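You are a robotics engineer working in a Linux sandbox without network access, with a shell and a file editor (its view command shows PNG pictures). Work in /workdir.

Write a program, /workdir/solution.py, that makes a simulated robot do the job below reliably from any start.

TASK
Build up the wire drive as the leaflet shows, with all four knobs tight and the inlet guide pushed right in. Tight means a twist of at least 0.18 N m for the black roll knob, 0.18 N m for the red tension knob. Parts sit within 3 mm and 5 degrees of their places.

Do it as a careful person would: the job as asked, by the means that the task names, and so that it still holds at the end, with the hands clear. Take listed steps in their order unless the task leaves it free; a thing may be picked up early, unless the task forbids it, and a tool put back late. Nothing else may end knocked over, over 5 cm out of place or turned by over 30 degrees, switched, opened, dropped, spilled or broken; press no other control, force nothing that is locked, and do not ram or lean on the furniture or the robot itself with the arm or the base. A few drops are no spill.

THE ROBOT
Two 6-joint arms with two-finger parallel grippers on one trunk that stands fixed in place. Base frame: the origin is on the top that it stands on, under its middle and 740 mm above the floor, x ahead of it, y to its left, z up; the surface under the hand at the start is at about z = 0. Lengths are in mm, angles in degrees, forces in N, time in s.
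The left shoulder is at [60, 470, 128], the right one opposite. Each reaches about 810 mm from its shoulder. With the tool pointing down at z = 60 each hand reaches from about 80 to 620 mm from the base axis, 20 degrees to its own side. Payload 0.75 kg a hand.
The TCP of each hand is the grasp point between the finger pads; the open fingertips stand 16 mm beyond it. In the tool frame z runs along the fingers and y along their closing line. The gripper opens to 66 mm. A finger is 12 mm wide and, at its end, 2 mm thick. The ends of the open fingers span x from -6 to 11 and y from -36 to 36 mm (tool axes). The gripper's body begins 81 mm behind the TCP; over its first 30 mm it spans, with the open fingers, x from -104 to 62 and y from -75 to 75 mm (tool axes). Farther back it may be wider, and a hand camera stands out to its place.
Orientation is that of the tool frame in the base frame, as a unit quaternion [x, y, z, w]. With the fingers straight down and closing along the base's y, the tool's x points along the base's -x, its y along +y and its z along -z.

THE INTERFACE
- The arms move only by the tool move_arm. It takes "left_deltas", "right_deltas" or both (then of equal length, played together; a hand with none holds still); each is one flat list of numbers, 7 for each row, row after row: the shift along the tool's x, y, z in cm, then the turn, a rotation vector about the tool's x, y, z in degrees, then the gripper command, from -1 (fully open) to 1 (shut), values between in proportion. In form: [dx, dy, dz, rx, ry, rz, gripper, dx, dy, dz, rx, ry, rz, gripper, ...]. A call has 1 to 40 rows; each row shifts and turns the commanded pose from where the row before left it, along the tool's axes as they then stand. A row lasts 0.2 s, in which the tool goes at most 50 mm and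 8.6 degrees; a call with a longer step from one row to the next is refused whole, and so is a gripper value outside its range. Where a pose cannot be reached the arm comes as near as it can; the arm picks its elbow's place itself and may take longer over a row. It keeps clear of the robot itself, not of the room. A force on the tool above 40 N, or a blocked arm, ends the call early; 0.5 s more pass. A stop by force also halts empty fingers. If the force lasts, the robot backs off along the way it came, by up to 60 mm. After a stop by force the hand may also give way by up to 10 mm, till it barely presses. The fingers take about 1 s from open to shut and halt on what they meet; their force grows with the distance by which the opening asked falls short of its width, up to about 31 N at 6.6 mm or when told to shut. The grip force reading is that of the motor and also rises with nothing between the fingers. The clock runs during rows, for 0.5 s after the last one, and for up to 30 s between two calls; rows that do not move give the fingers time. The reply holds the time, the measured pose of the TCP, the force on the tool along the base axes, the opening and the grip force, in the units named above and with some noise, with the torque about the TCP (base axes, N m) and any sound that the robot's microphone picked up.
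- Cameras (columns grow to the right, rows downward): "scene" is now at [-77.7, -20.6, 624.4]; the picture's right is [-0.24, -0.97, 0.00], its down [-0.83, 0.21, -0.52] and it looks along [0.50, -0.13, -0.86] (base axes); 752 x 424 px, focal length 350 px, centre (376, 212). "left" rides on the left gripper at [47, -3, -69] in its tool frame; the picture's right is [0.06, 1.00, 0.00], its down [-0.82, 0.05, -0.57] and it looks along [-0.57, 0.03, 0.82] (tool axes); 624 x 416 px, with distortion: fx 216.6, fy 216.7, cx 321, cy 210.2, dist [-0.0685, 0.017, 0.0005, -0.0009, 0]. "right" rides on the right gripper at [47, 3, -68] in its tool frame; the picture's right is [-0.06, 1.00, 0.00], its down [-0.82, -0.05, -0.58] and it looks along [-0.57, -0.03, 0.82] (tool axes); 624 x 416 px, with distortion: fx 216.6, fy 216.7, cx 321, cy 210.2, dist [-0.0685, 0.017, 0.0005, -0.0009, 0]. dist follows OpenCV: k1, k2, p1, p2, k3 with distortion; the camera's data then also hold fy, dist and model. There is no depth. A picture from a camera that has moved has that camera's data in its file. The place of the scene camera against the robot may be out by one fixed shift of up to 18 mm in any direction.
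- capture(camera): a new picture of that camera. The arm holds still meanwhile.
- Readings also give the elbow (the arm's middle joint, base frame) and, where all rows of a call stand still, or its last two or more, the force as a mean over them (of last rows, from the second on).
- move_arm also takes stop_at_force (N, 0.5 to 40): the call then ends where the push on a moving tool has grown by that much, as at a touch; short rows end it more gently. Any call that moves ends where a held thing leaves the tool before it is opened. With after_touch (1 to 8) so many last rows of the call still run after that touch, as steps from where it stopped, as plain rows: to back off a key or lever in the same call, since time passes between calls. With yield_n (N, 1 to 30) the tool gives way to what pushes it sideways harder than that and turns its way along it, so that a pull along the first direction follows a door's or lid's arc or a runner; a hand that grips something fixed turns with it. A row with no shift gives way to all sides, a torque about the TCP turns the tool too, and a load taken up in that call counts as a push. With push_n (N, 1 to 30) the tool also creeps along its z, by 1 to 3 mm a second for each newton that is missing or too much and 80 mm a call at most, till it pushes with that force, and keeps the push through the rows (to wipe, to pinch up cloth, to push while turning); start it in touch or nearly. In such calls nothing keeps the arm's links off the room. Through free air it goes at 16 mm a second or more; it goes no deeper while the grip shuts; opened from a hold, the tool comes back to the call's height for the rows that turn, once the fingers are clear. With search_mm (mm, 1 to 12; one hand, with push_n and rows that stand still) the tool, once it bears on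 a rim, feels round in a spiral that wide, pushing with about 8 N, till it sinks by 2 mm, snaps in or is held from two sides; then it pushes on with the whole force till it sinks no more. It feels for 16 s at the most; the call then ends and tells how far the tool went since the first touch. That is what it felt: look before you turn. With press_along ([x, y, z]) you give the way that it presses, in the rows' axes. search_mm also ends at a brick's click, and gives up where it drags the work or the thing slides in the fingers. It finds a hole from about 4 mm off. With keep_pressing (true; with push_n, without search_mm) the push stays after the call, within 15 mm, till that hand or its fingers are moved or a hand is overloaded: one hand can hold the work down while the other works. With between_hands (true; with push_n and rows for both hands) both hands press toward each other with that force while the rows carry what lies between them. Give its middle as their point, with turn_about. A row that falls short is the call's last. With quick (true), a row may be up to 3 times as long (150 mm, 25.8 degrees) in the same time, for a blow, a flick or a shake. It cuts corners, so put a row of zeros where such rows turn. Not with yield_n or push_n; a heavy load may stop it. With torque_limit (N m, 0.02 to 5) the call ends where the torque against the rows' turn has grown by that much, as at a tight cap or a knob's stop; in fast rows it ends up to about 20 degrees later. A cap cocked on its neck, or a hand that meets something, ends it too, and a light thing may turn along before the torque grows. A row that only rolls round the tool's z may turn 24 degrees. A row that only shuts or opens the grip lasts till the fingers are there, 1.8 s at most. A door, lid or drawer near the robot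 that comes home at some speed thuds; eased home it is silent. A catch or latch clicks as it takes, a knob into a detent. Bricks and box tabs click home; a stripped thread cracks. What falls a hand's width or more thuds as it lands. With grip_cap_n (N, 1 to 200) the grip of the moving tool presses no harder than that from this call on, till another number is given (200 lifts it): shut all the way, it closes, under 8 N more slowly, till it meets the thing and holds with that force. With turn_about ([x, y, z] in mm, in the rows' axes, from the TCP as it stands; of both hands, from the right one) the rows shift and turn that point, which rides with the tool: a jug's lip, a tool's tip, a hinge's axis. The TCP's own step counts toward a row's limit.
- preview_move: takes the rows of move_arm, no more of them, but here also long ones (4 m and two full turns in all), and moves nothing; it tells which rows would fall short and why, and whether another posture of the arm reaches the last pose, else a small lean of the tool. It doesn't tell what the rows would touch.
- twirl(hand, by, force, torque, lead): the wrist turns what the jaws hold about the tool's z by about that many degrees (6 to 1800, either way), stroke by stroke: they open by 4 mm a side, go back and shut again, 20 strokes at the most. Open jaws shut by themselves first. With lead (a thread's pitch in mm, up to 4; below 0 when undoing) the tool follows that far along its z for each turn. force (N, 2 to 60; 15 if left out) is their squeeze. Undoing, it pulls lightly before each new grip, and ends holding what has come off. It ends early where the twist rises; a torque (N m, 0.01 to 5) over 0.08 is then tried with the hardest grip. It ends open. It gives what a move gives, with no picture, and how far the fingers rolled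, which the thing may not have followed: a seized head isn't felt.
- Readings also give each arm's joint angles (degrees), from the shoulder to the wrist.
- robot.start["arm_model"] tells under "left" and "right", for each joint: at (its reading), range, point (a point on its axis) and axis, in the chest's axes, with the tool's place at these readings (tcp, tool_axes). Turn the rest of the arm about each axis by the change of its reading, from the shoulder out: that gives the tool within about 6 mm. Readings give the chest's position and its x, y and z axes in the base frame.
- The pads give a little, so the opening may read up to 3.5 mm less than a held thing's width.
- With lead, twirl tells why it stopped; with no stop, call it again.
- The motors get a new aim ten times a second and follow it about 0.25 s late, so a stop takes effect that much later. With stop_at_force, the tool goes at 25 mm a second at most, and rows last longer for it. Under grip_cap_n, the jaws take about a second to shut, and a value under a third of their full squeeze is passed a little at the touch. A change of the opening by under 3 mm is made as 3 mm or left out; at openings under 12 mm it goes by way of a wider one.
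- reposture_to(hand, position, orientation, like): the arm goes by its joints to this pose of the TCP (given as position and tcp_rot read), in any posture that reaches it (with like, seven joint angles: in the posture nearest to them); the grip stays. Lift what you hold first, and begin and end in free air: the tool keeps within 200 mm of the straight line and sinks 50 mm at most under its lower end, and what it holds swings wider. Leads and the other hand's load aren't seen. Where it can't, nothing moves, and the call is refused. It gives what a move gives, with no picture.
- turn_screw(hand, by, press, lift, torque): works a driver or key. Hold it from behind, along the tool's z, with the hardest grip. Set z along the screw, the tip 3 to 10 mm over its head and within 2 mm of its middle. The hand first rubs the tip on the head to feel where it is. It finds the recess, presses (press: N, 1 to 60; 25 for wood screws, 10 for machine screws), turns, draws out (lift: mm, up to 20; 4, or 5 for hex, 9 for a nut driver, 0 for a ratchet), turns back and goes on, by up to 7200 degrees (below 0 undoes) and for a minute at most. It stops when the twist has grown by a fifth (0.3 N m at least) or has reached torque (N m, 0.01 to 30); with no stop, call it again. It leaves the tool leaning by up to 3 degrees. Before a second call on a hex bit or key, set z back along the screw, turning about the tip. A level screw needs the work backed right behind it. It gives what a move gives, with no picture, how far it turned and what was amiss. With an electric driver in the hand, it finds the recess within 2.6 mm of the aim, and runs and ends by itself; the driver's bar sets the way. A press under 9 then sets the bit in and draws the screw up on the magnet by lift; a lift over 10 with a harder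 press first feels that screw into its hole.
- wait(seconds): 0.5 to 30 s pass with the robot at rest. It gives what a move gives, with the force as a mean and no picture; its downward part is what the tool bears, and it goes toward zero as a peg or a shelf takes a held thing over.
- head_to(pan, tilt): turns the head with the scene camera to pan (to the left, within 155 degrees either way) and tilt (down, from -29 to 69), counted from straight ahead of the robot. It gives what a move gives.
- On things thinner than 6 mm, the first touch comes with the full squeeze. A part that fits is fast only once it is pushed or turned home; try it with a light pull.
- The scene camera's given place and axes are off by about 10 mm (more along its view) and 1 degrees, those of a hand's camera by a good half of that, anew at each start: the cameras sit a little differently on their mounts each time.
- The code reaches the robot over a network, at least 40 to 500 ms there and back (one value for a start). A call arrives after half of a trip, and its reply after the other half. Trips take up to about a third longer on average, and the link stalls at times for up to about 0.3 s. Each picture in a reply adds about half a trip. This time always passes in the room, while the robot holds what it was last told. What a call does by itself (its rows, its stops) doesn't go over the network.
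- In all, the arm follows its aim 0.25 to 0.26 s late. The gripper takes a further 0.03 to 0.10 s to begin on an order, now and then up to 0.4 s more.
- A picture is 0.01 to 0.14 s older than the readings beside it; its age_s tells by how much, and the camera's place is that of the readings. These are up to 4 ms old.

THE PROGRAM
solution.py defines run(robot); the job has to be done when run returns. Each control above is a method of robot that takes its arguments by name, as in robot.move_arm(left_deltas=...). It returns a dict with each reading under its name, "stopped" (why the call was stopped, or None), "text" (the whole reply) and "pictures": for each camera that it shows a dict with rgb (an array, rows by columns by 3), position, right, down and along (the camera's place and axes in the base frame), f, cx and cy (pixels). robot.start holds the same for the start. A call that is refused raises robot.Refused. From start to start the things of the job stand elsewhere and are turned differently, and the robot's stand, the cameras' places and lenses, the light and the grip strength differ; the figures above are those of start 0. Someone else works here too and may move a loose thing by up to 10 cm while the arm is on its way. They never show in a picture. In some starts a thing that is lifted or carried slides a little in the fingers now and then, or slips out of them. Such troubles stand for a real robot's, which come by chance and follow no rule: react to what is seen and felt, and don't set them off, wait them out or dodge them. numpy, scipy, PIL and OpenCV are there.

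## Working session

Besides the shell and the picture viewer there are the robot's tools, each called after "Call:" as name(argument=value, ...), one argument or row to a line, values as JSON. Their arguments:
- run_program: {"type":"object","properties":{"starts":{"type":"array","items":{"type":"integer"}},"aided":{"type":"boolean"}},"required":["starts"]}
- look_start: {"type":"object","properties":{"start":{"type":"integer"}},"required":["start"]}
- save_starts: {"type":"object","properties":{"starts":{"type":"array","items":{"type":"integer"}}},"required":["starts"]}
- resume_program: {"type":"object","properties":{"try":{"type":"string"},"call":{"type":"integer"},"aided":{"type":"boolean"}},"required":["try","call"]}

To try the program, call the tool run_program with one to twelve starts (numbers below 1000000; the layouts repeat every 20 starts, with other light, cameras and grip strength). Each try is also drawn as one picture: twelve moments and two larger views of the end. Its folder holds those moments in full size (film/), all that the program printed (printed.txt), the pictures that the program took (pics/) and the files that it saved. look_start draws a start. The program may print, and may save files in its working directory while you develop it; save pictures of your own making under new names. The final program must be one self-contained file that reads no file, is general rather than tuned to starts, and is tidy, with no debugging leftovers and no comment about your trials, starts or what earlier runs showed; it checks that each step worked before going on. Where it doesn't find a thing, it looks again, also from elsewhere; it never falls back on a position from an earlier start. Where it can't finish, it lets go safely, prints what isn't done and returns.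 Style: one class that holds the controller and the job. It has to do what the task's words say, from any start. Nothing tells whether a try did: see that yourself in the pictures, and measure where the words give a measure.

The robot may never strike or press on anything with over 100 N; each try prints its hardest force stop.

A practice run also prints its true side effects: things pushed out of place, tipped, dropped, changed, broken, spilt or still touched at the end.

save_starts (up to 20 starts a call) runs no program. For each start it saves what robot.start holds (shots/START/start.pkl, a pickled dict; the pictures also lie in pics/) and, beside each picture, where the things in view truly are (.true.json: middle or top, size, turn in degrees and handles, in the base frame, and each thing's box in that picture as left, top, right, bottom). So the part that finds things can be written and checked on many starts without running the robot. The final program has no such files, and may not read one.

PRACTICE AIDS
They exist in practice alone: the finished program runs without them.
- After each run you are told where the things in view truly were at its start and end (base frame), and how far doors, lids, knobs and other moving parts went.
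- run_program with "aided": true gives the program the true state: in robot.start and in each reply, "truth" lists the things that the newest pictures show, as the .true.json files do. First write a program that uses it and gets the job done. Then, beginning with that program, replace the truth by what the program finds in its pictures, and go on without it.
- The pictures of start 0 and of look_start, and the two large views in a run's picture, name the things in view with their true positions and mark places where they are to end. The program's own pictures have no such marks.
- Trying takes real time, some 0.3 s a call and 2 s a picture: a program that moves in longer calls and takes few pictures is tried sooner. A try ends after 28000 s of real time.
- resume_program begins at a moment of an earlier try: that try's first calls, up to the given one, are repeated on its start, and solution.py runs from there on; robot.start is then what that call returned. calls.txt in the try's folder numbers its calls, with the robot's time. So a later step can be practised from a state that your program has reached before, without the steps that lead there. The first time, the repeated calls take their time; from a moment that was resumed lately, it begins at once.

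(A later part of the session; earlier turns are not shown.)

```bash
cd /workdir/src; cat a_geo.py b_models.py
```

```text
"""Builds up the wire drive in the order of its leaflet.

Lengths are in mm and angles in degrees. A pose is a 4 x 4 matrix.
"""
import cv2
import numpy as np
from scipy.spatial.transform import Rotation

# ---------------------------------------------------------------- poses


def twist(d):
    """The pose of a shift (first three numbers) and a rotation vector (last three)."""
    pose = np.eye(4)
    pose[:3, :3] = cv2.Rodrigues(np.radians(np.asarray(d[3:], float)))[0]
    pose[:3, 3] = d[:3]
    return pose


def untwist(pose):
    return np.r_[pose[:3, 3], Rotation.from_matrix(pose[:3, :3]).as_rotvec(degrees=True)]


def shift(x=0.0, y=0.0, z=0.0):
    pose = np.eye(4)
    pose[:3, 3] = x, y, z
    return pose


def turn(axis, angle):
    i, j = {'x': (1, 2), 'y': (2, 0), 'z': (0, 1)}[axis]
    pose = np.eye(4)
    pose[i, i] = pose[j, j] = np.cos(np.radians(angle))
    pose[j, i] = np.sin(np.radians(angle))
    pose[i, j] = -pose[j, i]
    return pose


def inv(pose):
    return np.linalg.inv(pose)


def apply(pose, points):
    return np.asarray(points, float) @ pose[:3, :3].T + pose[:3, 3]


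def unit(v):
    return v / (np.linalg.norm(v, axis=-1, keepdims=True) + 1e-12)


def wrap(angle, period=360):
    return (angle + period / 2) % period - period / 2


def yaw_of(pose):
    return np.degrees(np.arctan2(pose[1, 0] - pose[0, 1], pose[0, 0] + pose[1, 1]))


def tilt_of(pose):
    return np.degrees(np.arccos(np.clip(pose[2, 2], -1, 1)))


def spread(*deviations):
    return np.diag(np.square(np.array(deviations, float)))


def spread_at(covariance, pose):
    """The same doubt, told in a frame that has that pose in the first."""
    slopes = np.transpose([untwist(inv(pose) @ twist(d) @ pose) / 0.01 for d in np.eye(6) * 0.01])
    return slopes @ covariance @ slopes.T


def levelled(pose):
    return shift(*pose[:3, 3]) @ turn('z', yaw_of(pose))


def apart(a, b):
    return np.linalg.norm(a[:3, 3] - b[:3, 3])


# ---------------------------------------------------------------- the arms

SIDE = {'left': -1, 'right': 1}
UPPER_ARM, FOREARM, HAND_LENGTH, ELBOW_BEND = 305.9, 300.0, 199.7, 11.31
JOINT_LOW = np.array([-175, -104, 2, -175, -105, -175.0])
JOINT_HIGH = np.array([79, 70, 152, 175, 126, 175.0])  # Beyond these the arm meets its own base.
DOWN = turn('y', 180)
OTHER = {'left': 'right', 'right': 'left'}
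CAMERA_MOUNT = {'left': twist([47.3, -2.9, -67.8, -28.075, -26.413, 83.595]),
                'right': twist([46.95, 2.5, -68.2, -26.872, -28.505, 90.184])}


def shoulder(hand):
    return np.array([60, -470 * SIDE[hand], 128.0])


def forward(hand, q):
    """The tool's pose at the joint angles q."""
    s = SIDE[hand]
    return (shift(*shoulder(hand)) @ turn('z', s * q[0]) @ turn('y', q[1] + ELBOW_BEND)
            @ shift(z=UPPER_ARM) @ turn('y', q[2] - 90 - ELBOW_BEND) @ shift(FOREARM)
            @ turn('x', s * q[3]) @ turn('y', q[4]) @ turn('x', s * q[5])
            @ shift(HAND_LENGTH) @ turn('y', 90))


def joints(hand, pose):
    """The joint angles, elbow up, for a pose of the tool; None if it is too far away."""
    s = SIDE[hand]
    wrist = pose[:3, 3] - pose[:3, 2] * HAND_LENGTH - shoulder(hand)
    d = np.linalg.norm(wrist)
    if not 60 < d < UPPER_ARM + FOREARM - 0.2:
        return None
    waist = np.degrees(np.arctan2(wrist[1], wrist[0]))
    lift = np.degrees(np.arccos((UPPER_ARM ** 2 + d * d - FOREARM ** 2) / (2 * UPPER_ARM * d)))
    inner = np.degrees(np.arccos((UPPER_ARM ** 2 + FOREARM ** 2 - d * d) / (2 * UPPER_ARM * FOREARM)))
    q1 = 90 - np.degrees(np.arcsin(wrist[2] / d)) - lift - ELBOW_BEND
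    q2 = 180 - inner + ELBOW_BEND
    m = (turn('z', waist) @ turn('y', q1 + q2 - 90)).T @ pose @ turn('y', -90)
    q3, q4, q5 = np.degrees([np.arctan2(m[1, 0], -m[2, 0]), np.arccos(np.clip(m[0, 0], -1, 1)),
                             np.arctan2(m[0, 1], m[0, 2])])
    return np.array([s * waist, q1, q2, s * q3, q4, s * q5])


def motor_aim(hand, q, lag):
    """The commanded pose at which the joints rest at q; lag (-1 to 1) is their place within friction."""
    reach = np.hypot(*(forward(hand, q)[:2, 3] - shoulder(hand)[:2]))
    friction = np.array([0.1, 0.15 + 0.0013 * reach, 0.38, 0.2, 0.25, 0.18])
    sag = np.array([0, friction[1] + 0.2, 0.45, 0, 0, 0])
    return forward(hand, q - sag - lag * friction)


# ---------------------------------------------------------------- shapes
#
# A shape is a list of convex solids. Each solid carries marks: points on its edges, by which it is
# found in a picture. A mark is a row of: point (3), direction (3), the normals of the two faces
# that meet there (3 + 3), the edge's rounding, and its weight as an outline and as a crease.


def marks_along(a, b, n1, n2, rounding=0.0, weights=(1, 0.5), step=2.5, trim=1.5):
    a, b = np.array(a, float), np.array(b, float)
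    length = np.linalg.norm(b - a) - 2 * trim
    count = max(1, int(length / step))
    points = a + np.outer(trim + length * (np.arange(count) + 0.5) / count, unit(b - a))
    return np.c_[points, np.tile(np.r_[unit(b - a), n1, n2, rounding, weights], (count, 1))]


def marks_around(radius, z, face, side, rounding=0.0, weights=(1, 0.5), centre=(0, 0)):
    """Marks on a circle where a face (+1 up, -1 down) meets a wall (side 1) or just ends (side 0)."""
    count = max(12, int(radius * 3.5))
    angle = np.arange(count) * 2 * np.pi / count
    out = np.c_[np.cos(angle), np.sin(angle), 0 * angle]
    up = np.tile([0, 0, face], (count, 1))
    points = out * (radius - rounding) + [*centre, z - face * rounding]
    return np.c_[points, np.cross([0, 0, 1], out), up, out if side else up,
                 np.tile([rounding, *weights], (count, 1))]


def prism(outline, z0, z1, colour, at=np.eye(4), rounding=0.0, weights=(1, 0.5), holes=(), step=2.5):
    """An upright prism on an anticlockwise outline, with holes (x, y, radius) in its top."""
    outline = np.array(outline, float)
    along = unit(np.roll(outline, -1, 0) - outline)
    normals = np.c_[along[:, 1], -along[:, 0], 0 * along[:, 0]]
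    before = np.roll(normals, 1, 0)
    corners = np.c_[outline, 0 * along[:, 0]]
    core = corners - rounding * (normals + before) / (1 + (normals * before).sum(1))[:, None]
    low, high = core + [0, 0, z0 + rounding], core + [0, 0, z1 - rounding]
    marks = [marks_around(r, z1, 1, 0, weights=(0, 1), centre=(x, y)) for x, y, r in holes]
    for i, normal in enumerate(normals):
        j = (i + 1) % len(normals)
        marks += [marks_along(low[i], high[i], before[i], normal, rounding, weights, step),
                  marks_along(high[i], high[j], [0, 0, 1], normal, rounding, weights, step),
                  marks_along(low[i], low[j], [0, 0, -1], normal, rounding, weights, step)]
    rim = np.linspace(corners, np.roll(corners, -1, 0), 4, endpoint=False).reshape(-1, 3)
    return dict(at=at, colour=colour, marks=np.vstack(marks), z=(z0, z1), corners=corners, rim=rim, holes=holes,
                normals=normals, offsets=(normals * corners).sum(1), slack=0.3 + 0.35 * rounding,
                size=np.hypot(np.hypot(*outline.T).max(), max(-z0, z1)))


def box(x, y, z, colour, **options):
    return prism([(x[0], y[0]), (x[1], y[0]), (x[1], y[1]), (x[0], y[1])], *z, colour, **options)


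def rod(radius, z0, z1, colour, at=np.eye(4), show='side top foot', rounding=0.0, holes=(), weight=1.0):
    """An upright cylinder; show names the edges that are sharp enough to be looked for."""
    marks = [np.zeros((0, 15))] + [marks_around(r, z1, 1, 0, weights=(0, 1)) for r in holes]
    if 'top' in show:
        marks.append(marks_around(radius, z1, 1, 1, rounding, (weight, weight / 2)))
    if 'foot' in show:
        marks.append(marks_around(radius, z0, -1, 1, rounding, (weight, 0)))
    rim = np.array([turn('z', angle)[:3, 0] * radius for angle in range(0, 360, 30)])
    return dict(at=at, colour=colour, marks=np.vstack(marks), z=(z0, z1), radius=radius, rim=rim,
                holes=[(0, 0, r) for r in holes], side=weight * ('side' in show), slack=0.3 + 0.35 * rounding,
                size=np.hypot(radius, max(-z0, z1)))


def placed(shape, pose):
    return [dict(solid, at=pose @ solid['at']) for solid in shape]


def hull(shape):
    """Points on the upper and lower rims of the shape's solids."""
    return np.vstack([apply(solid['at'], solid['rim'] + [0, 0, z]) for solid in shape for z in solid['z']])


def solid_edges(solid, eye):
    """Points, directions, outward normals (zero on creases) and weights of the edges facing the eye."""
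    eye = apply(inv(solid['at']), eye)
    m = solid['marks']
    a, b = (((eye - m[:, :3]) * m[:, i:i + 3]).sum(1, keepdims=True) for i in (6, 9))
    crease = (a > 0) & (b > 0)
    normals = unit(np.where(crease, m[:, 6:9] + m[:, 9:12], abs(b) * m[:, 6:9] + abs(a) * m[:, 9:12]))
    weights = np.where(crease, m[:, 14:], m[:, 13:14] * ((a > 0) | (b > 0)))
    rows = [np.c_[m[:, :3] + m[:, 12:13] * normals, m[:, 3:6], normals * ~crease, weights]]
    if solid.get('side') and np.hypot(*eye[:2]) > 1.2 * solid['radius']:
        z = np.arange(solid['z'][0] + 1.5, solid['z'][1] - 1, 2)
        for sign in (-1, 1):
            angle = np.arctan2(eye[1], eye[0]) + sign * np.arccos(solid['radius'] / np.hypot(*eye[:2]))
            out = np.array([np.cos(angle), np.sin(angle), 0])
            rows.append(np.c_[out * solid['radius'] + np.outer(z, [0, 0, 1]),
                              np.tile(np.r_[0, 0, 1, out, solid['side']], (len(z), 1))])
    rows = np.vstack(rows)
    rows = rows[rows[:, 9] > 0]
    axes = solid['at'][:3, :3].T
    return np.c_[apply(solid['at'], rows[:, :3]), rows[:, 3:6] @ axes, rows[:, 6:9] @ axes, rows[:, 9]]


def ray_entry(solid, eye, points, grow=0.0):
    """Where the rays from the eye (0) to the points (1) enter the solid; inf where they miss it."""
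    back = inv(solid['at'])
    eye = apply(back, eye)
    rays = apply(back, points) - eye + 1e-9
    ends = (np.array(solid['z']) + [-grow, grow] - eye[2]) / rays[:, 2:]
    enter, leave = ends.min(1), ends.max(1)
    if 'radius' in solid:
        a, b = (rays[:, :2] ** 2).sum(1), rays[:, :2] @ eye[:2]
        root = np.sqrt(np.maximum(b * b - a * (eye[:2] @ eye[:2] - (solid['radius'] + grow) ** 2), 0))
        enter, leave = np.maximum(enter, (-b - root) / a), np.minimum(leave, (-b + root) / a)
    else:
        rate = rays @ solid['normals'].T
        cuts = (solid['offsets'] + grow - solid['normals'] @ eye) / rate
        enter = np.maximum(enter, np.where(rate < 0, cuts, -np.inf).max(1))
        leave = np.minimum(leave, np.where(rate > 0, cuts, np.inf).min(1))
    return np.where((enter < leave) & (leave > 0), enter, np.inf)


def gap_to(shape, points):
    """The distance of each point from the shape, below zero inside it."""
    gaps = np.full(len(points), np.inf)
    for solid in shape:
        p = apply(inv(solid['at']), points)
        if 'radius' in solid:
            across = np.hypot(p[:, 0], p[:, 1]) - solid['radius']
        else:
            across = (p @ solid['normals'].T - solid['offsets']).max(1)
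        along = np.maximum(solid['z'][0] - p[:, 2], p[:, 2] - solid['z'][1])
        outside = np.hypot(np.maximum(across, 0), np.maximum(along, 0))
        gaps = np.minimum(gaps, outside + np.minimum(np.maximum(across, along), 0))
    return gaps


# ---------------------------------------------------------------- the drive and its parts
#
# The drive's frame lies on the table under the two dowels, x toward the motor and y along the wire.
# A part's frame lies in the plane on which it stands, turned as it is to sit on the drive.

ALONG_X, ALONG_Y = turn('y', 90), turn('x', -90)
PLATE = box((-65, 70), (-100, 100), (40, 50), 'grey', rounding=2.7, weights=(1, 0), step=3)
BLOCKS = [box((-13, 13), (-11, 11), (47, 81), 'grey', at=shift(0, y), rounding=0.8, step=3) for y in (87, -87)]
DRIVE = [PLATE, *BLOCKS,
         rod(5, 97, 98, 'grey', shift(z=69) @ ALONG_Y, show='', holes=[4.3]),
         rod(21, 50, 63, 'grey', shift(-35), show=''),
         rod(3.9, -125, -69, 'brass', shift(z=69) @ ALONG_Y, show='side'),
         box((-60, 65), (-92, 92), (0, 41), 'blue', weights=(0, 0)),
         box((-12, 12), (-114, 114), (0, 7), 'black', weights=(0, 0)),
         rod(23, 60, 131, 'black', shift(0, -20, 24) @ ALONG_X, show='')]
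for sign in (1, -1):
    DRIVE += [rod(8.9, 50, 52, 'grey', shift(-20.5, 40 * sign), show='top', weight=0.6),
              rod(4.9, 52, 74, 'grey', shift(-20.5, 40 * sign), show='side'),
              rod(4, 74, 84, 'grey', shift(-20.5, 40 * sign), show='side'),
              rod(2.4, 50, 60.5, 'grey', shift(0, 9 * sign), show='side foot'),
              rod(3.9, 50, 73.5, 'grey', shift(44, 17 * sign), show='side foot'),
              rod(3.9, 50, 81, 'grey', shift(44, 63 * sign), show='side foot')]
LEAFLET = [box((0, 4), (-215, 215), (0, 330), 'white', at=turn('y', 35))]

LYING = shift(z=8) @ turn('x', 90)
HEXAGON = [(9.15 * np.cos(a), 9.15 * np.sin(a)) for a in np.arange(6) * np.pi / 3]
SHAPES = {
    'centre guide': [box((-7.9, 7.9), (-16.9, 16.9), (0, 33.9), 'white', rounding=0.7, step=2)],
    'gear': [rod(21.1, 0, 10.9, 'steel', weight=0.3), rod(10.85, 10.9, 22, 'steel', holes=[5.1]),
             rod(9.87, 22, 23, 'steel', show='top', holes=[6.1])],
    'feed roll': [rod(19.9, 0, 13.7, 'blue', rounding=0.3, holes=[11.45])],
    'black knob': [rod(14.4, 4.9, 16.9, 'black', weight=0.4), rod(13.7, 16.9, 17.9, 'black', show='top', weight=0.5),
                   rod(12.25, 17.9, 20, 'black', show='top'), rod(9, 0, 4.9, 'black', show='')],
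    'pressure arm': [box((-11.9, 11.9), (-33.9, 33.9), (0, 22), 'light', rounding=0.4,
                         holes=[(0, 23, 4.2), (0, -23, 4.2)]),
                     rod(14.9, 12.5, 25.7, 'black', shift(-27.3), show='side top', rounding=0.5),
                     rod(5, 25.7, 27.5, 'light', shift(-27.3), show='top'),
                     box((-37.6, -11.9), (-11.8, 11.8), (0, 12.5), 'light', weights=(0.4, 0))],
    'red knob': [rod(13, 5.3, 23.85, 'red', weight=0.4), rod(12.55, 23.85, 26.05, 'red', show='top', weight=0.5),
                 rod(11.1, 26.05, 28, 'red', show='top'), rod(9, 0, 5.3, 'red', show='')],
    'inlet guide': [prism(HEXAGON, -18, 0, 'brass', LYING, rounding=0.1, step=1.5),
                    rod(3.8, 0, 23, 'brass', LYING, show='side'), rod(2.1, 23, 28.8, 'brass', LYING, show='top')],
}
PERIOD = dict.fromkeys(SHAPES, 0) | {'centre guide': 180, 'pressure arm': 360, 'inlet guide': 360}
ROLLED_INLET = placed(SHAPES['inlet guide'], LYING @ turn('z', 30) @ inv(LYING))
# The share of a part's edges that a picture shows when nothing is amiss.
CLEARNESS = {'centre guide': 0.9, 'gear': 0.6, 'feed roll': 0.87, 'black knob': 0.62, 'pressure arm': 0.85,
             'red knob': 0.75, 'inlet guide': 0.8}

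# The fingers' edges in the tool frame, for the finger on the +y side of a shut gripper.
FINGER_EDGES = [((5, 0, 16.56), (0, 0, 16.44), (0, -1, 1)),
                ((-3.81, 0.57, 10), (-18.32, 4.62, -30), (-1, -1, 0)),
                ((9.34, 3.84, 12), (14.1, 14.43, -12), (1, 0.3, 0))]
FINGER_OUTLINE = [(8.4, 0, 16.6), (8.4, 1.9, 16.6), (14.1, 14.4, -12), (14.1, 40, -12), (14.1, 90, -12),
                  (-30, 70, -60), (-31, 8.1, -65), (-18.3, 4.6, -30), (-1.5, 0, 16.5)]


# Sections of a finger: z, from x, to x, thickness.
FINGER_SECTIONS = [(-70, -25, 25, 27), (-45, -28, 28, 27), (-25, -16.5, 18, 20), (-12, -12, 14, 14.4),
                   (0, -7.4, 11.7, 9.1), (8, -4.6, 10, 5.6), (16.5, -1.5, 8.4, 2)]
FINGERTIPS = shift(3.4, 0, 16.5)
# Ways in which a part may have slid between the fingers.
SLIDES = [shift(x, 0, z) @ FINGERTIPS @ turn('y', pitch) @ inv(FINGERTIPS)
          for x in (0, -4, 4) for z in (0, -4, 4) for pitch in (0, -7, 7, -14, 14)]


def hand_points(opening):
    """Points on the hand's surface in the tool frame, and the room that each should be given."""
    sections = np.array(FINGER_SECTIONS)
    points = []
    for z in (16.5, 12, 8, 4, 0, -6, -12, -18, -25, -35, -45, -58, -70):
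        x0, x1, thick = (np.interp(z, sections[:, 0], column) for column in sections.T[1:])
        points += [(x, side * (opening / 2 + y), z) for x in np.linspace(x0, x1, 3)
                   for y in (0.1 * (16.5 - z), thick) for side in (1, -1)]
    points += [(x, y, -81) for x in (-35, 0, 35) for y in range(-75, 76, 25)]
    points += [(x, y, z) for x in (-104, -70) for y in (-30, 0, 30) for z in (-81, -125)]
    points += [(x, y, z) for x, z in ((42, -58), (68, -60), (68, -85)) for y in (-15, 15)]
    points = np.array(points, float)
    return points, np.interp(points[:, 2], (-80, 16.5), (8, 0))


def grip_at(x, y, z, heading, pitch, tips=FINGERTIPS):
    """A part's pose in the tool frame, held with the fingertips at that point of it."""
    lifted = shift(x, y, z + 5 * abs(np.sin(np.radians(pitch))))
    return inv(lifted @ turn('z', heading) @ turn('y', pitch) @ DOWN @ inv(tips))


def grips(x, y, z, headings, width, cost=0.0, fits=True, skews=(0,)):
    return [dict(pose=grip_at(x, y, z, heading, pitch), width=width, cost=cost + (pitch / 20) ** 2,
                 fits=fits and -30 < pitch < 20, skews=skews)
            for heading in headings for pitch in (0, -12, -24, -33, -41, 15, 28, 40)]


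def knob_grips(z, width):
    """A knob is screwed on only when it is held on the axis of the wrist."""
    on_axis = dict(pose=grip_at(0, 0, z, 0, 0, shift(z=16.5)), width=width, cost=0, fits=True, skews=(0,))
    return [on_axis] + grips(0, 0, z - 1, [0], width, fits=False)


def clear_of_hand(kind, grip):
    return gap_to(placed(SHAPES[kind], grip['pose']), hand_points(grip['width'] + 13)[0]).min() > 1.5


# The ways to hold each part: its pose in the tool frame, its width there, a cost, whether it can be fitted so,
# and the angles by which the hand may come askew, because the fingers turn a flat-sided part as they shut.
SKEWS = (0, -15, 15)
GRIPS = {'centre guide': grips(0, 0, 17, [90], 15.8, skews=SKEWS) + grips(0, 0, 17, [0], 33.8, 0.5, skews=SKEWS),
         'gear': grips(0, 0, 12.5, [0], 21.6),
         'feed roll': grips(0, 0, 2.5, [0], 39.8),
         'black knob': knob_grips(8, 28.8),
         'pressure arm': (grips(0, 28, 5, [90, 270], 23.8, skews=SKEWS) + grips(0, -28, 5, [90, 270], 23.8, skews=SKEWS)
                          + grips(-27.3, 0, 14, [0, 180], 29.8, 2, fits=False)),
         'red knob': knob_grips(9, 26),
         'inlet guide': (grips(0, 11.5, 2.5, [90, 270], 18.3, skews=SKEWS)
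                         + grips(0, -5.4, 2.5, [0, 180], 46.8, 3, fits=False))}
GRIPS = {kind: [grip for grip in ways if clear_of_hand(kind, grip)] for kind, ways in GRIPS.items()}

# The leaflet's steps: the part, its seat on the drive, the way out of the seat, and how far out the part comes free.
UP, LEFT = np.array([0, 0, 1.0]), np.array([0, 1.0, 0])
LIFT = 35 * UP
STEPS = [dict(kind=kind, seat=seat, out=out, depth=depth) for kind, seat, out, depth in [
    ('centre guide', shift(z=50), UP, 10.5),
    *[('gear', shift(-20.5, y, 52), UP, 32) for y in (40, -40)],
    *[('feed roll', shift(-20.5, y, 63), UP, 12) for y in (40, -40)],
    *[('black knob', shift(-20.5, y, 75), UP, 9) for y in (40, -40)],
    *[('pressure arm', shift(44, y, 50), UP, 31) for y in (40, -40)],
    *[('red knob', shift(44, y, 72), UP, 9) for y in (63, -63)],
    ('inlet guide', shift(0, 98, 61), LEFT, 29)]]


def shape_of(part):
    return placed(SHAPES[part['kind']], part['pose'])


def middle_of(part):
    return hull(shape_of(part)).mean(0, keepdims=True)


def in_workspace(part):
    """Whether a part lies within the arms' reach, and not where the robot's own feet stand."""
    place = middle_of(part)[0, :2]
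    return np.hypot(*place) > 60 and 115 < min(np.hypot(*(place - shoulder(hand)[:2])) for hand in SIDE) < 700


def overlap(a, b):
    """Whether two sightings of parts claim the same piece of the table."""
    return min(gap_to(shape_of(a), middle_of(b))[0], gap_to(shape_of(b), middle_of(a))[0]) < 4
```

```bash
cd /workdir/src; cat d_ctrl.py
```

```text
# ---------------------------------------------------------------- the controller and the job

CALIBRATION_VIEWS = [(0, 75, 260), (45, 60, 220), (90, 45, 220), (90, 70, 190), (135, 60, 200),
                     (180, 75, 200), (0, 50, 200), (-45, 70, 200), (60, 30, 230),
                     (30, 40, 220), (100, 30, 200), (65, 50, 190), (15, 30, 230), (70, 20, 280)]
SURVEY_VIEWS = [(400, 330, 0), (430, 120, 40), (430, 0, 110), (220, 60, 70), (130, 200, 130)]
HEAD_POSES = [(0, 60), (20, 55), (-20, 55), (0, 69)]
STROKE = (-160, 165)  # The wrist's angles at the two ends of a turn of a knob.
THREAD_PITCH = 1.25
TIGHT, TWIST_DOUBT = 0.18, 0.09  # N m: the twist asked for, and how far its reading may be out.


class WireDriveBuilder:
    def __init__(self, robot):
        self.robot = robot
        self.now = robot.start
        self.opening = {hand: 66.0 for hand in SIDE}
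        self.lag = {hand: np.zeros(6) for hand in SIDE}
        # The drive's x, y, z and yaw; then for each arm six joint offsets and its camera's mounting error.
        self.state = np.zeros(28)
        self.doubt = spread(30, 30, 1, 4, *[1.5, 1.5, 1.5, 3, 3, 3, 8, 8, 8, 0.7, 0.7, 0.7] * 2)
        self.wood, self.scene_error = {}, np.eye(4)
        self.steps, self.leaflet, self.fitted, self.loose = list(STEPS), [], [], []
        self.held = dict.fromkeys(SIDE)

    # ------------------------------------------------------------ what the robot knows of itself

    def arm_errors(self, hand, state=None):
        state = self.state if state is None else state
        return state[4:16] if hand == 'left' else state[16:]

    def drive(self, state=None):
        state = self.state if state is None else state
        return shift(*state[:3]) @ turn('z', state[3])

    def mount(self, hand, state=None):
        return CAMERA_MOUNT[hand] @ twist(self.arm_errors(hand, state)[6:])

    def angles(self, hand):
        """The joint angles as read; the tool's pose gives them more finely than the list of joints."""
        pose = shift(*self.now[hand + '_position'])
        pose[:3, :3] = Rotation.from_quat(self.now[hand + '_tcp_rot']).as_matrix()
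        q = joints(hand, pose)
        return np.delete(self.now[hand + '_joint angles'], 2) if q is None else q

    def pose_at(self, hand, q, state=None):
        return forward(hand, q + self.arm_errors(hand, state)[:6])

    def tool(self, hand, state=None):
        return self.pose_at(hand, self.angles(hand), state)

    def camera(self, hand, state=None):
        return self.tool(hand, state) @ self.mount(hand, state)

    def width(self, hand):
        return self.now[hand + '_width']

    def solve(self, hand, pose, margin=2):
        """The joint readings at which the tool truly has that pose; None if it is out of reach."""
        q = joints(hand, pose)
        if q is None:
            return None
        q = q - self.arm_errors(hand)[:6]
        inside = (q > JOINT_LOW + margin).all() and (q < JOINT_HIGH - margin).all()
        return q if inside and q[2] > ELBOW_BEND + 4 * margin else None

    # ------------------------------------------------------------ moving

    def rows(self, hand, path, hold=0):
        """The rows that take the joints along the path, each joint led by as much as its friction."""
        q, lag = self.angles(hand), self.lag[hand]
        moving = np.ptp([q, *path], axis=0) > 0.03
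        grip = float(1 - self.opening[hand] / 33)
        aim, rows = motor_aim(hand, q, lag), []
        for following in path:
            lag = np.where(moving, -np.sign(following - q), lag)
            q, before, aim = following, aim, motor_aim(hand, following, lag)
            rows.append([*map(float, np.round(untwist(inv(before) @ aim), 4) / [10, 10, 10, 1, 1, 1]), grip])
        return rows + [[0.0] * 6 + [grip]] * hold, lag

    def follow(self, hand, path, hold=1, **options):
        """Runs the path; returns whether it ran to its end."""
        rows, self.lag[hand] = self.rows(hand, path, hold)
        for first in range(0, len(rows), 40):
            self.now = self.robot.move_arm(**{hand + '_deltas': sum(rows[first:first + 40], [])}, **options)
            if self.now['stopped']:
                return False
        return True

    def path(self, hand, goal, step, start=None):
        """Joint readings on a straight way to the goal, easing in and out, with at most step mm a row."""
        q0, q1 = self.angles(hand) if start is None else start, self.solve(hand, goal, 0.5)
        if q1 is None:
            raise RuntimeError('a pose is out of reach of the %s arm' % hand)
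        origin = self.pose_at(hand, q0)
        count = int(1.3 * max(apart(origin, goal), 6 * abs(q1 - q0).max(),
                              5 * np.linalg.norm(untwist(inv(origin) @ goal)[3:])) / step) + 1
        pace = np.minimum(np.minimum(np.arange(count) + 1, np.arange(count, 0, -1)), 3)
        path = []
        for share in np.cumsum(pace) / pace.sum():
            blend = q0 + (q1 - q0) * share
            pose = self.pose_at(hand, blend)
            pose[:3, 3] = origin[:3, 3] + (goal - origin)[:3, 3] * share
            if apart(origin, goal) < 130:
                pose[:3, :3] = self.lean_between(origin, goal, pose, share)
            q = self.solve(hand, pose, 0.5)
            path.append(blend if q is None or abs(q - blend).max() > 40 else q)
        return path

    @staticmethod
    def lean_between(origin, goal, pose, share):
        """The pose's axes, leant so that its z lies that share of the way between the origin's and the goal's."""
        wanted = unit(origin[:3, 2] + (goal - origin)[:3, 2] * share)
        return cv2.Rodrigues(np.cross(pose[:3, 2], wanted))[0] @ pose[:3, :3]

    def move(self, hand, goal, step=25, **options):
        return self.follow(hand, self.path(hand, goal, step), **options)

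    def settle(self, hand, goal, within=0.4, tries=5):
        """Corrects the tool's place till it is that near the goal sideways."""
        for _ in range(tries):
            miss = self.tool(hand)[:3, 3] - goal[:3, 3]
            if np.hypot(*miss[:2]) < within and abs(miss[2]) < 3 * within or not self.move(hand, goal, 10):
                break

    def relax(self, hand):
        """Takes the push off the tool, by making the place where it stands its command."""
        self.lag[hand] = np.zeros(6)
        aim = motor_aim(hand, self.angles(hand), self.lag[hand])
        try:
            self.now = self.robot.reposture_to(hand=hand, position=aim[:3, 3].tolist(),
                                               orientation=Rotation.from_matrix(aim[:3, :3]).as_quat().tolist(),
                                               like=list(self.now[hand + '_joint angles']))
        except self.robot.Refused:
            self.note('RELAX REFUSED')
            self.follow(hand, [], hold=5, yield_n=1)

    def set_jaws(self, hand, opening, hold=0, **options):
        self.opening[hand] = float(np.clip(opening, 0, 66))
        self.follow(hand, [], hold=1 + hold, **options)

    def roll(self, hand):
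        return SIDE[hand] * self.angles(hand)[5]

    def rolling(self, hand, angles):
        """The path on which the wrist alone turns to those angles, clockwise as the tool looks."""
        return [np.r_[self.angles(hand)[:5], SIDE[hand] * angle] for angle in angles]

    def roll_to(self, hand, angle, step=23, **options):
        count = int(abs(angle - self.roll(hand)) / step) + 1
        return self.follow(hand, self.rolling(hand, np.linspace(self.roll(hand), angle, count + 1)[1:]), **options)

    def press(self, hand, direction, force, path=(), hold=2, **options):
        """Pushes in that direction (base axes) with that force, while following the path."""
        ahead = self.solve(hand, shift(*3 * direction) @ self.tool(hand), -5)
        along = unit((inv(forward(hand, self.angles(hand))) @ forward(hand, ahead))[:3, 3])
        self.lag[hand] = np.where(abs(ahead - self.angles(hand)) > 0.05, np.sign(self.angles(hand) - ahead),
                                  self.lag[hand])
        return self.follow(hand, list(path), hold, push_n=force, press_along=along.tolist(), **options)

    def robot_allows(self, hand, path):
        """Whether the arm can go that way without meeting the robot itself."""
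        rows, _ = self.rows(hand, path[::-1][::len(path) // 24 + 1][::-1])
        return 'every row is in reach' in self.robot.preview_move(**{hand + '_deltas': sum(rows, [])})

    def obstacles(self, *without):
        shapes = [shape_of(part) for part in self.loose if not any(part is other for other in without)]
        return sum(shapes, placed(DRIVE + self.fitted, self.drive()) + self.leaflet)

    def room(self, tools, opening, obstacles, load=None):
        """For each pose of the tool, the least distance of the hand and its load from the obstacles."""
        points, margins = hand_points(opening)
        if load is not None:
            corners = hull(placed(SHAPES[load['kind']], load['grip']))
            points, margins = np.vstack([points, corners]), np.r_[margins, np.zeros(len(corners))]
        points = np.array([apply(tool, points) for tool in tools])
        low, high = points.min((0, 1)) - 30, points.max((0, 1)) + 30
        near = [solid for solid in obstacles
                if np.linalg.norm(np.clip(solid['at'][:3, 3], low, high) - solid['at'][:3, 3]) < solid['size']]
        gaps = gap_to(near, points.reshape(-1, 3)).reshape(len(tools), -1)
        return (np.minimum(gaps, points[..., 2] + 30 * (margins < 5)) - margins).min(1)

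    def raised(self, hand, pose, height):
        """The pose lifted to that height, and drawn toward the shoulder as far as the arm's reach needs."""
        back = unit((shoulder(hand) - pose[:3, 3]) * [1, 1, 0])
        for pull in range(0, 200, 4):
            lifted = shift(*back[:2] * pull, max(0, height - pose[2, 3])) @ pose
            if self.solve(hand, lifted, 3) is not None:
                return lifted
        return pose

    def above(self, hand, pose, rise):
        """The pose lifted straight up by that much, or as far as the arm reaches."""
        lifted = (shift(z=height) @ pose for height in np.arange(rise, 0, -3))
        return next((tool for tool in lifted if self.solve(hand, tool, 1) is not None), pose)

    def way_out(self, hand, pose, obstacles):
        """The pose, shifted aside if something hangs over it, from which the tool can rise straight up."""
        for aside in [0 * UP] + [turn('z', angle)[:3, 0] * far for far in (20, 40) for angle in range(0, 360, 45)]:
            stops = np.array([0 * UP, aside / 2] + [aside + height * UP for height in range(0, 72, 6)])
            room = self.room([shift(*stop) @ pose for stop in stops], self.width(hand), obstacles, self.held[hand])
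            needed = np.minimum(10, room[0] + 0.2 * np.linalg.norm(stops, axis=1))
            if min(room - needed) > -2 and self.solve(hand, shift(*aside) @ pose) is not None:
                return shift(*aside) @ pose
        return pose

    def route(self, hand, goal):
        """The lowest way to the goal that keeps clear of the things and of the robot; None if there is none."""
        start, obstacles, routes = self.tool(hand), self.obstacles(), []
        first, last = self.way_out(hand, start, obstacles), self.way_out(hand, goal, obstacles)
        ways = [[]] * int(apart(start, goal) < 90)
        for places in ([], [(300, 230)], [(330, 100)], [(330, 380)]):
            stops = [first, *[self.facing(hand, [x, -y * SIDE[hand], 0]) for x, y in places], last]
            ways += [[first, *[self.raised(hand, stop, height) for stop in stops], last]
                     for height in (95, 135, 175, 215)]
        for stops in ways:
            path = [self.angles(hand)]
            for stop in [*stops, goal]:
                if stop is goal or abs(untwist(inv(self.pose_at(hand, path[-1])) @ stop)).max() > 3:
                    path += self.path(hand, stop, 28, path[-1])
            tools = [self.pose_at(hand, q) for q in path]
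            room = self.room(tools, self.width(hand), obstacles, self.held[hand])
            lack = max(min(14, room[0] + 0.2 * apart(tool, start), room[-1] + 0.2 * apart(tool, goal)) - gap
                       for tool, gap in zip(tools, room))
            if lack < 2 and self.robot_allows(hand, path[1:]):
                return path[1:]
            if lack >= 2 and room.min() > min(5, room[0], room[-1]) - 1.5:
                routes.append((lack, path[1:]))
        return next((path for _, path in sorted(routes, key=lambda route: route[0])
                     if self.robot_allows(hand, path)), None)

    @staticmethod
    def facing(hand, place):
        """A tool that points down at that place with its wrist at rest."""
        return shift(*place) @ turn('z', np.degrees(np.arctan2(*(place - shoulder(hand))[1::-1]))) @ DOWN

    def travel(self, hand, goal):
        path = self.route(hand, goal)
        if path is None:
            raise RuntimeError('the %s hand has no clear way' % hand)
        if not self.follow(hand, path, hold=2):
            raise RuntimeError(self.now['stopped'])

    def rest_pose(self, hand):
        return shift(250, -370 * SIDE[hand], 240) @ DOWN

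    def park(self, hand):
        if apart(self.tool(hand), self.rest_pose(hand)) > 30:
            path = self.route(hand, self.rest_pose(hand))
            if path is None or not self.follow(hand, path):
                self.move(hand, self.raised(hand, self.tool(hand), 240))
                self.move(hand, self.rest_pose(hand))

    # ------------------------------------------------------------ looking

    def look(self, camera):
        view = dict(self.robot.capture(camera=camera)['pictures'][camera])
        view['edges'] = edge_channels(view['rgb'])
        if camera in SIDE:
            view['pose'] = self.camera(camera)
            view['free'] = ~finger_mask(view, self.mount(camera), self.width(camera))
        else:
            view['pose'] = shift(*view['position'])
            axes = np.transpose([view['right'], view['down'], view['along']])
            view['pose'][:3, :3] = Rotation.from_matrix(axes).as_matrix()
            view['pose'] = self.scene_error @ view['pose']
            view['free'] = np.ones(view['rgb'].shape[:2], bool)
        if camera not in self.wood:
            self.wood[camera] = wood_tone(view)
        view['like'] = likenesses(view['rgb'], self.wood[camera])
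        return view

    def linearise(self, predict, state):
        pose = predict(state)
        slopes = [untwist(inv(pose) @ predict(state + d)) / 0.01 for d in np.eye(len(state)) * 0.01]
        return pose, np.transpose(slopes)

    def learn(self, predict, noise, fit):
        """Fits a pose that the state predicts, and corrects the state by it (a Kalman step)."""
        prior, slopes = self.linearise(predict, self.state)
        expected = slopes @ self.doubt @ slopes.T + noise
        pose, covariance, share = fit(prior, expected)
        if share < 0.6:
            return prior, share
        measured = np.linalg.inv(np.linalg.inv(covariance) - 0.999999 * np.linalg.inv(expected))
        seen = pose @ twist(measured @ np.linalg.solve(expected, untwist(inv(prior) @ pose)))
        state = self.state
        for _ in range(3):
            prior, slopes = self.linearise(predict, state)
            gain = self.doubt @ slopes.T @ np.linalg.inv(slopes @ self.doubt @ slopes.T + noise + measured)
            state = self.state + gain @ (untwist(inv(prior) @ seen) + slopes @ (state - self.state))
        doubt = self.doubt - gain @ slopes @ self.doubt
        self.state, self.doubt = state, (doubt + doubt.T) / 2
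        return pose, share

    def see_fingers(self, hand):
        """Finds how the hand's camera sits, from its own fingers in the picture."""
        view = self.look(hand)
        dark = -np.clip(view['edges'][..., 0], 0, 90)
        edges = finger_edges(self.width(hand))

        def fit(prior, expected):
            def edges_at(pose):
                return edges[lookup(np.ones(dark.shape, bool), project(view, apply(pose, edges[:, :3])))]
            return fit_edges(view, edges_at, prior, expected, (24, 16, 8, 4), (2.5, 2), dark)
        return self.learn(lambda state: inv(self.mount(hand, state)), spread(*[0.15] * 3, *[0.05] * 3), fit)[1]

    def learn_from_drive(self, hand, view, hidden=()):
        """Corrects the state by the drive's edges; returns its pose in the camera's frame, and how well they fit."""
        def fit(prior, expected):
            unsure, start, coarse = np.sqrt(expected.diagonal()[:3].max()), None, ()
            if unsure > 4:
                start, coarse = inv(view['pose']) @ find_drive(view)[0], (25, 15, 8)
            elif unsure > 1:
                coarse = (12, 6)
            first, cool = prior if start is None else start, -view['edges'][..., 1].copy()
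            if coarse:
                first = fit_edges(view, lambda pose: visible_edges(view, [PLATE], pose, [*BLOCKS, *hidden]),
                                  prior, expected, coarse, (), cool, first)[0]
            return fit_edges(view, lambda pose: visible_edges(view, DRIVE, pose, hidden),
                             prior, expected, (), (6, 3, 2, 2) if coarse else (4, 2.5, 2), start=first)
        return self.learn(lambda state: inv(self.camera(hand, state)) @ self.drive(state),
                          spread(0.3, 0.3, 0.4, 0.1, 0.1, 0.1), fit)

    def see_drive(self, hand, view, screens):
        """The drive's pose as this hand sees it from where it stands."""
        hidden = placed(screens, inv(self.drive())) + self.fitted
        pose, share = self.learn_from_drive(hand, view, hidden)
        if share < 0.8:  # An arm's errors change with its posture, so the drive may lie some mm aside.
            fits = [fit_edges(view, lambda at: visible_edges(view, DRIVE, at, hidden), pose,
                              spread(2, 2, 2, 0.3, 0.3, 0.3), start=pose @ shift(*aside))
                    for aside in 3.5 * np.r_[np.eye(3), -np.eye(3)]]
            better, _, more = max(fits, key=lambda fit: fit[2])
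            self.note('drive', hand, 'share %.2f wide %.2f' % (share, more), untwist(inv(pose) @ better))
            pose = better if more > max(0.6, share + 0.1) else pose
        view['pose'] = self.camera(hand)
        return view['pose'] @ pose

    def visit(self, hand, target, heading, dip, distance):
        """Brings the hand's camera to see the target from that way and distance; returns whether it could."""
        eye = shift(*target) @ turn('z', heading * SIDE[hand]) @ turn('y', dip) @ shift(-distance)
        goal = eye @ turn('y', -69) @ DOWN @ shift(-47, 0, 69)
        if goal[2, 3] < 125 or self.solve(hand, goal, 4) is None or self.room([goal], 66, self.obstacles())[0] < 20:
            return False
        path = self.route(hand, goal)
        return path is not None and self.follow(hand, path, hold=2)

    def calibrate(self, hand):
        """Learns the errors of an arm and its camera by looking at the drive from many sides."""
        known = self.state, self.doubt
        for first in (0, 3, 6):
            self.state, self.doubt = known
            for opening in (30, 66):
                self.set_jaws(hand, opening, hold=2)
                self.see_fingers(hand)
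            shares = []
            for heading, dip, distance in np.roll(CALIBRATION_VIEWS, -first, 0):
                if len(shares) < 9 and any(self.visit(hand, apply(self.drive(), [0, -0.7 * nearer * SIDE[hand], 55]),
                                                      heading, dip, distance + 0.4 * nearer)
                                           for nearer in (0, 30, 60, 100, 140)):
                    shares.append(self.learn_from_drive(hand, self.look(hand))[1])
            self.note('calibrated', hand, np.array(shares))
            if np.sum(np.array(shares) > 0.6) >= max(3, 0.6 * len(shares)):
                return
        raise RuntimeError('the %s hand does not get a clear sight of the drive' % hand)
```

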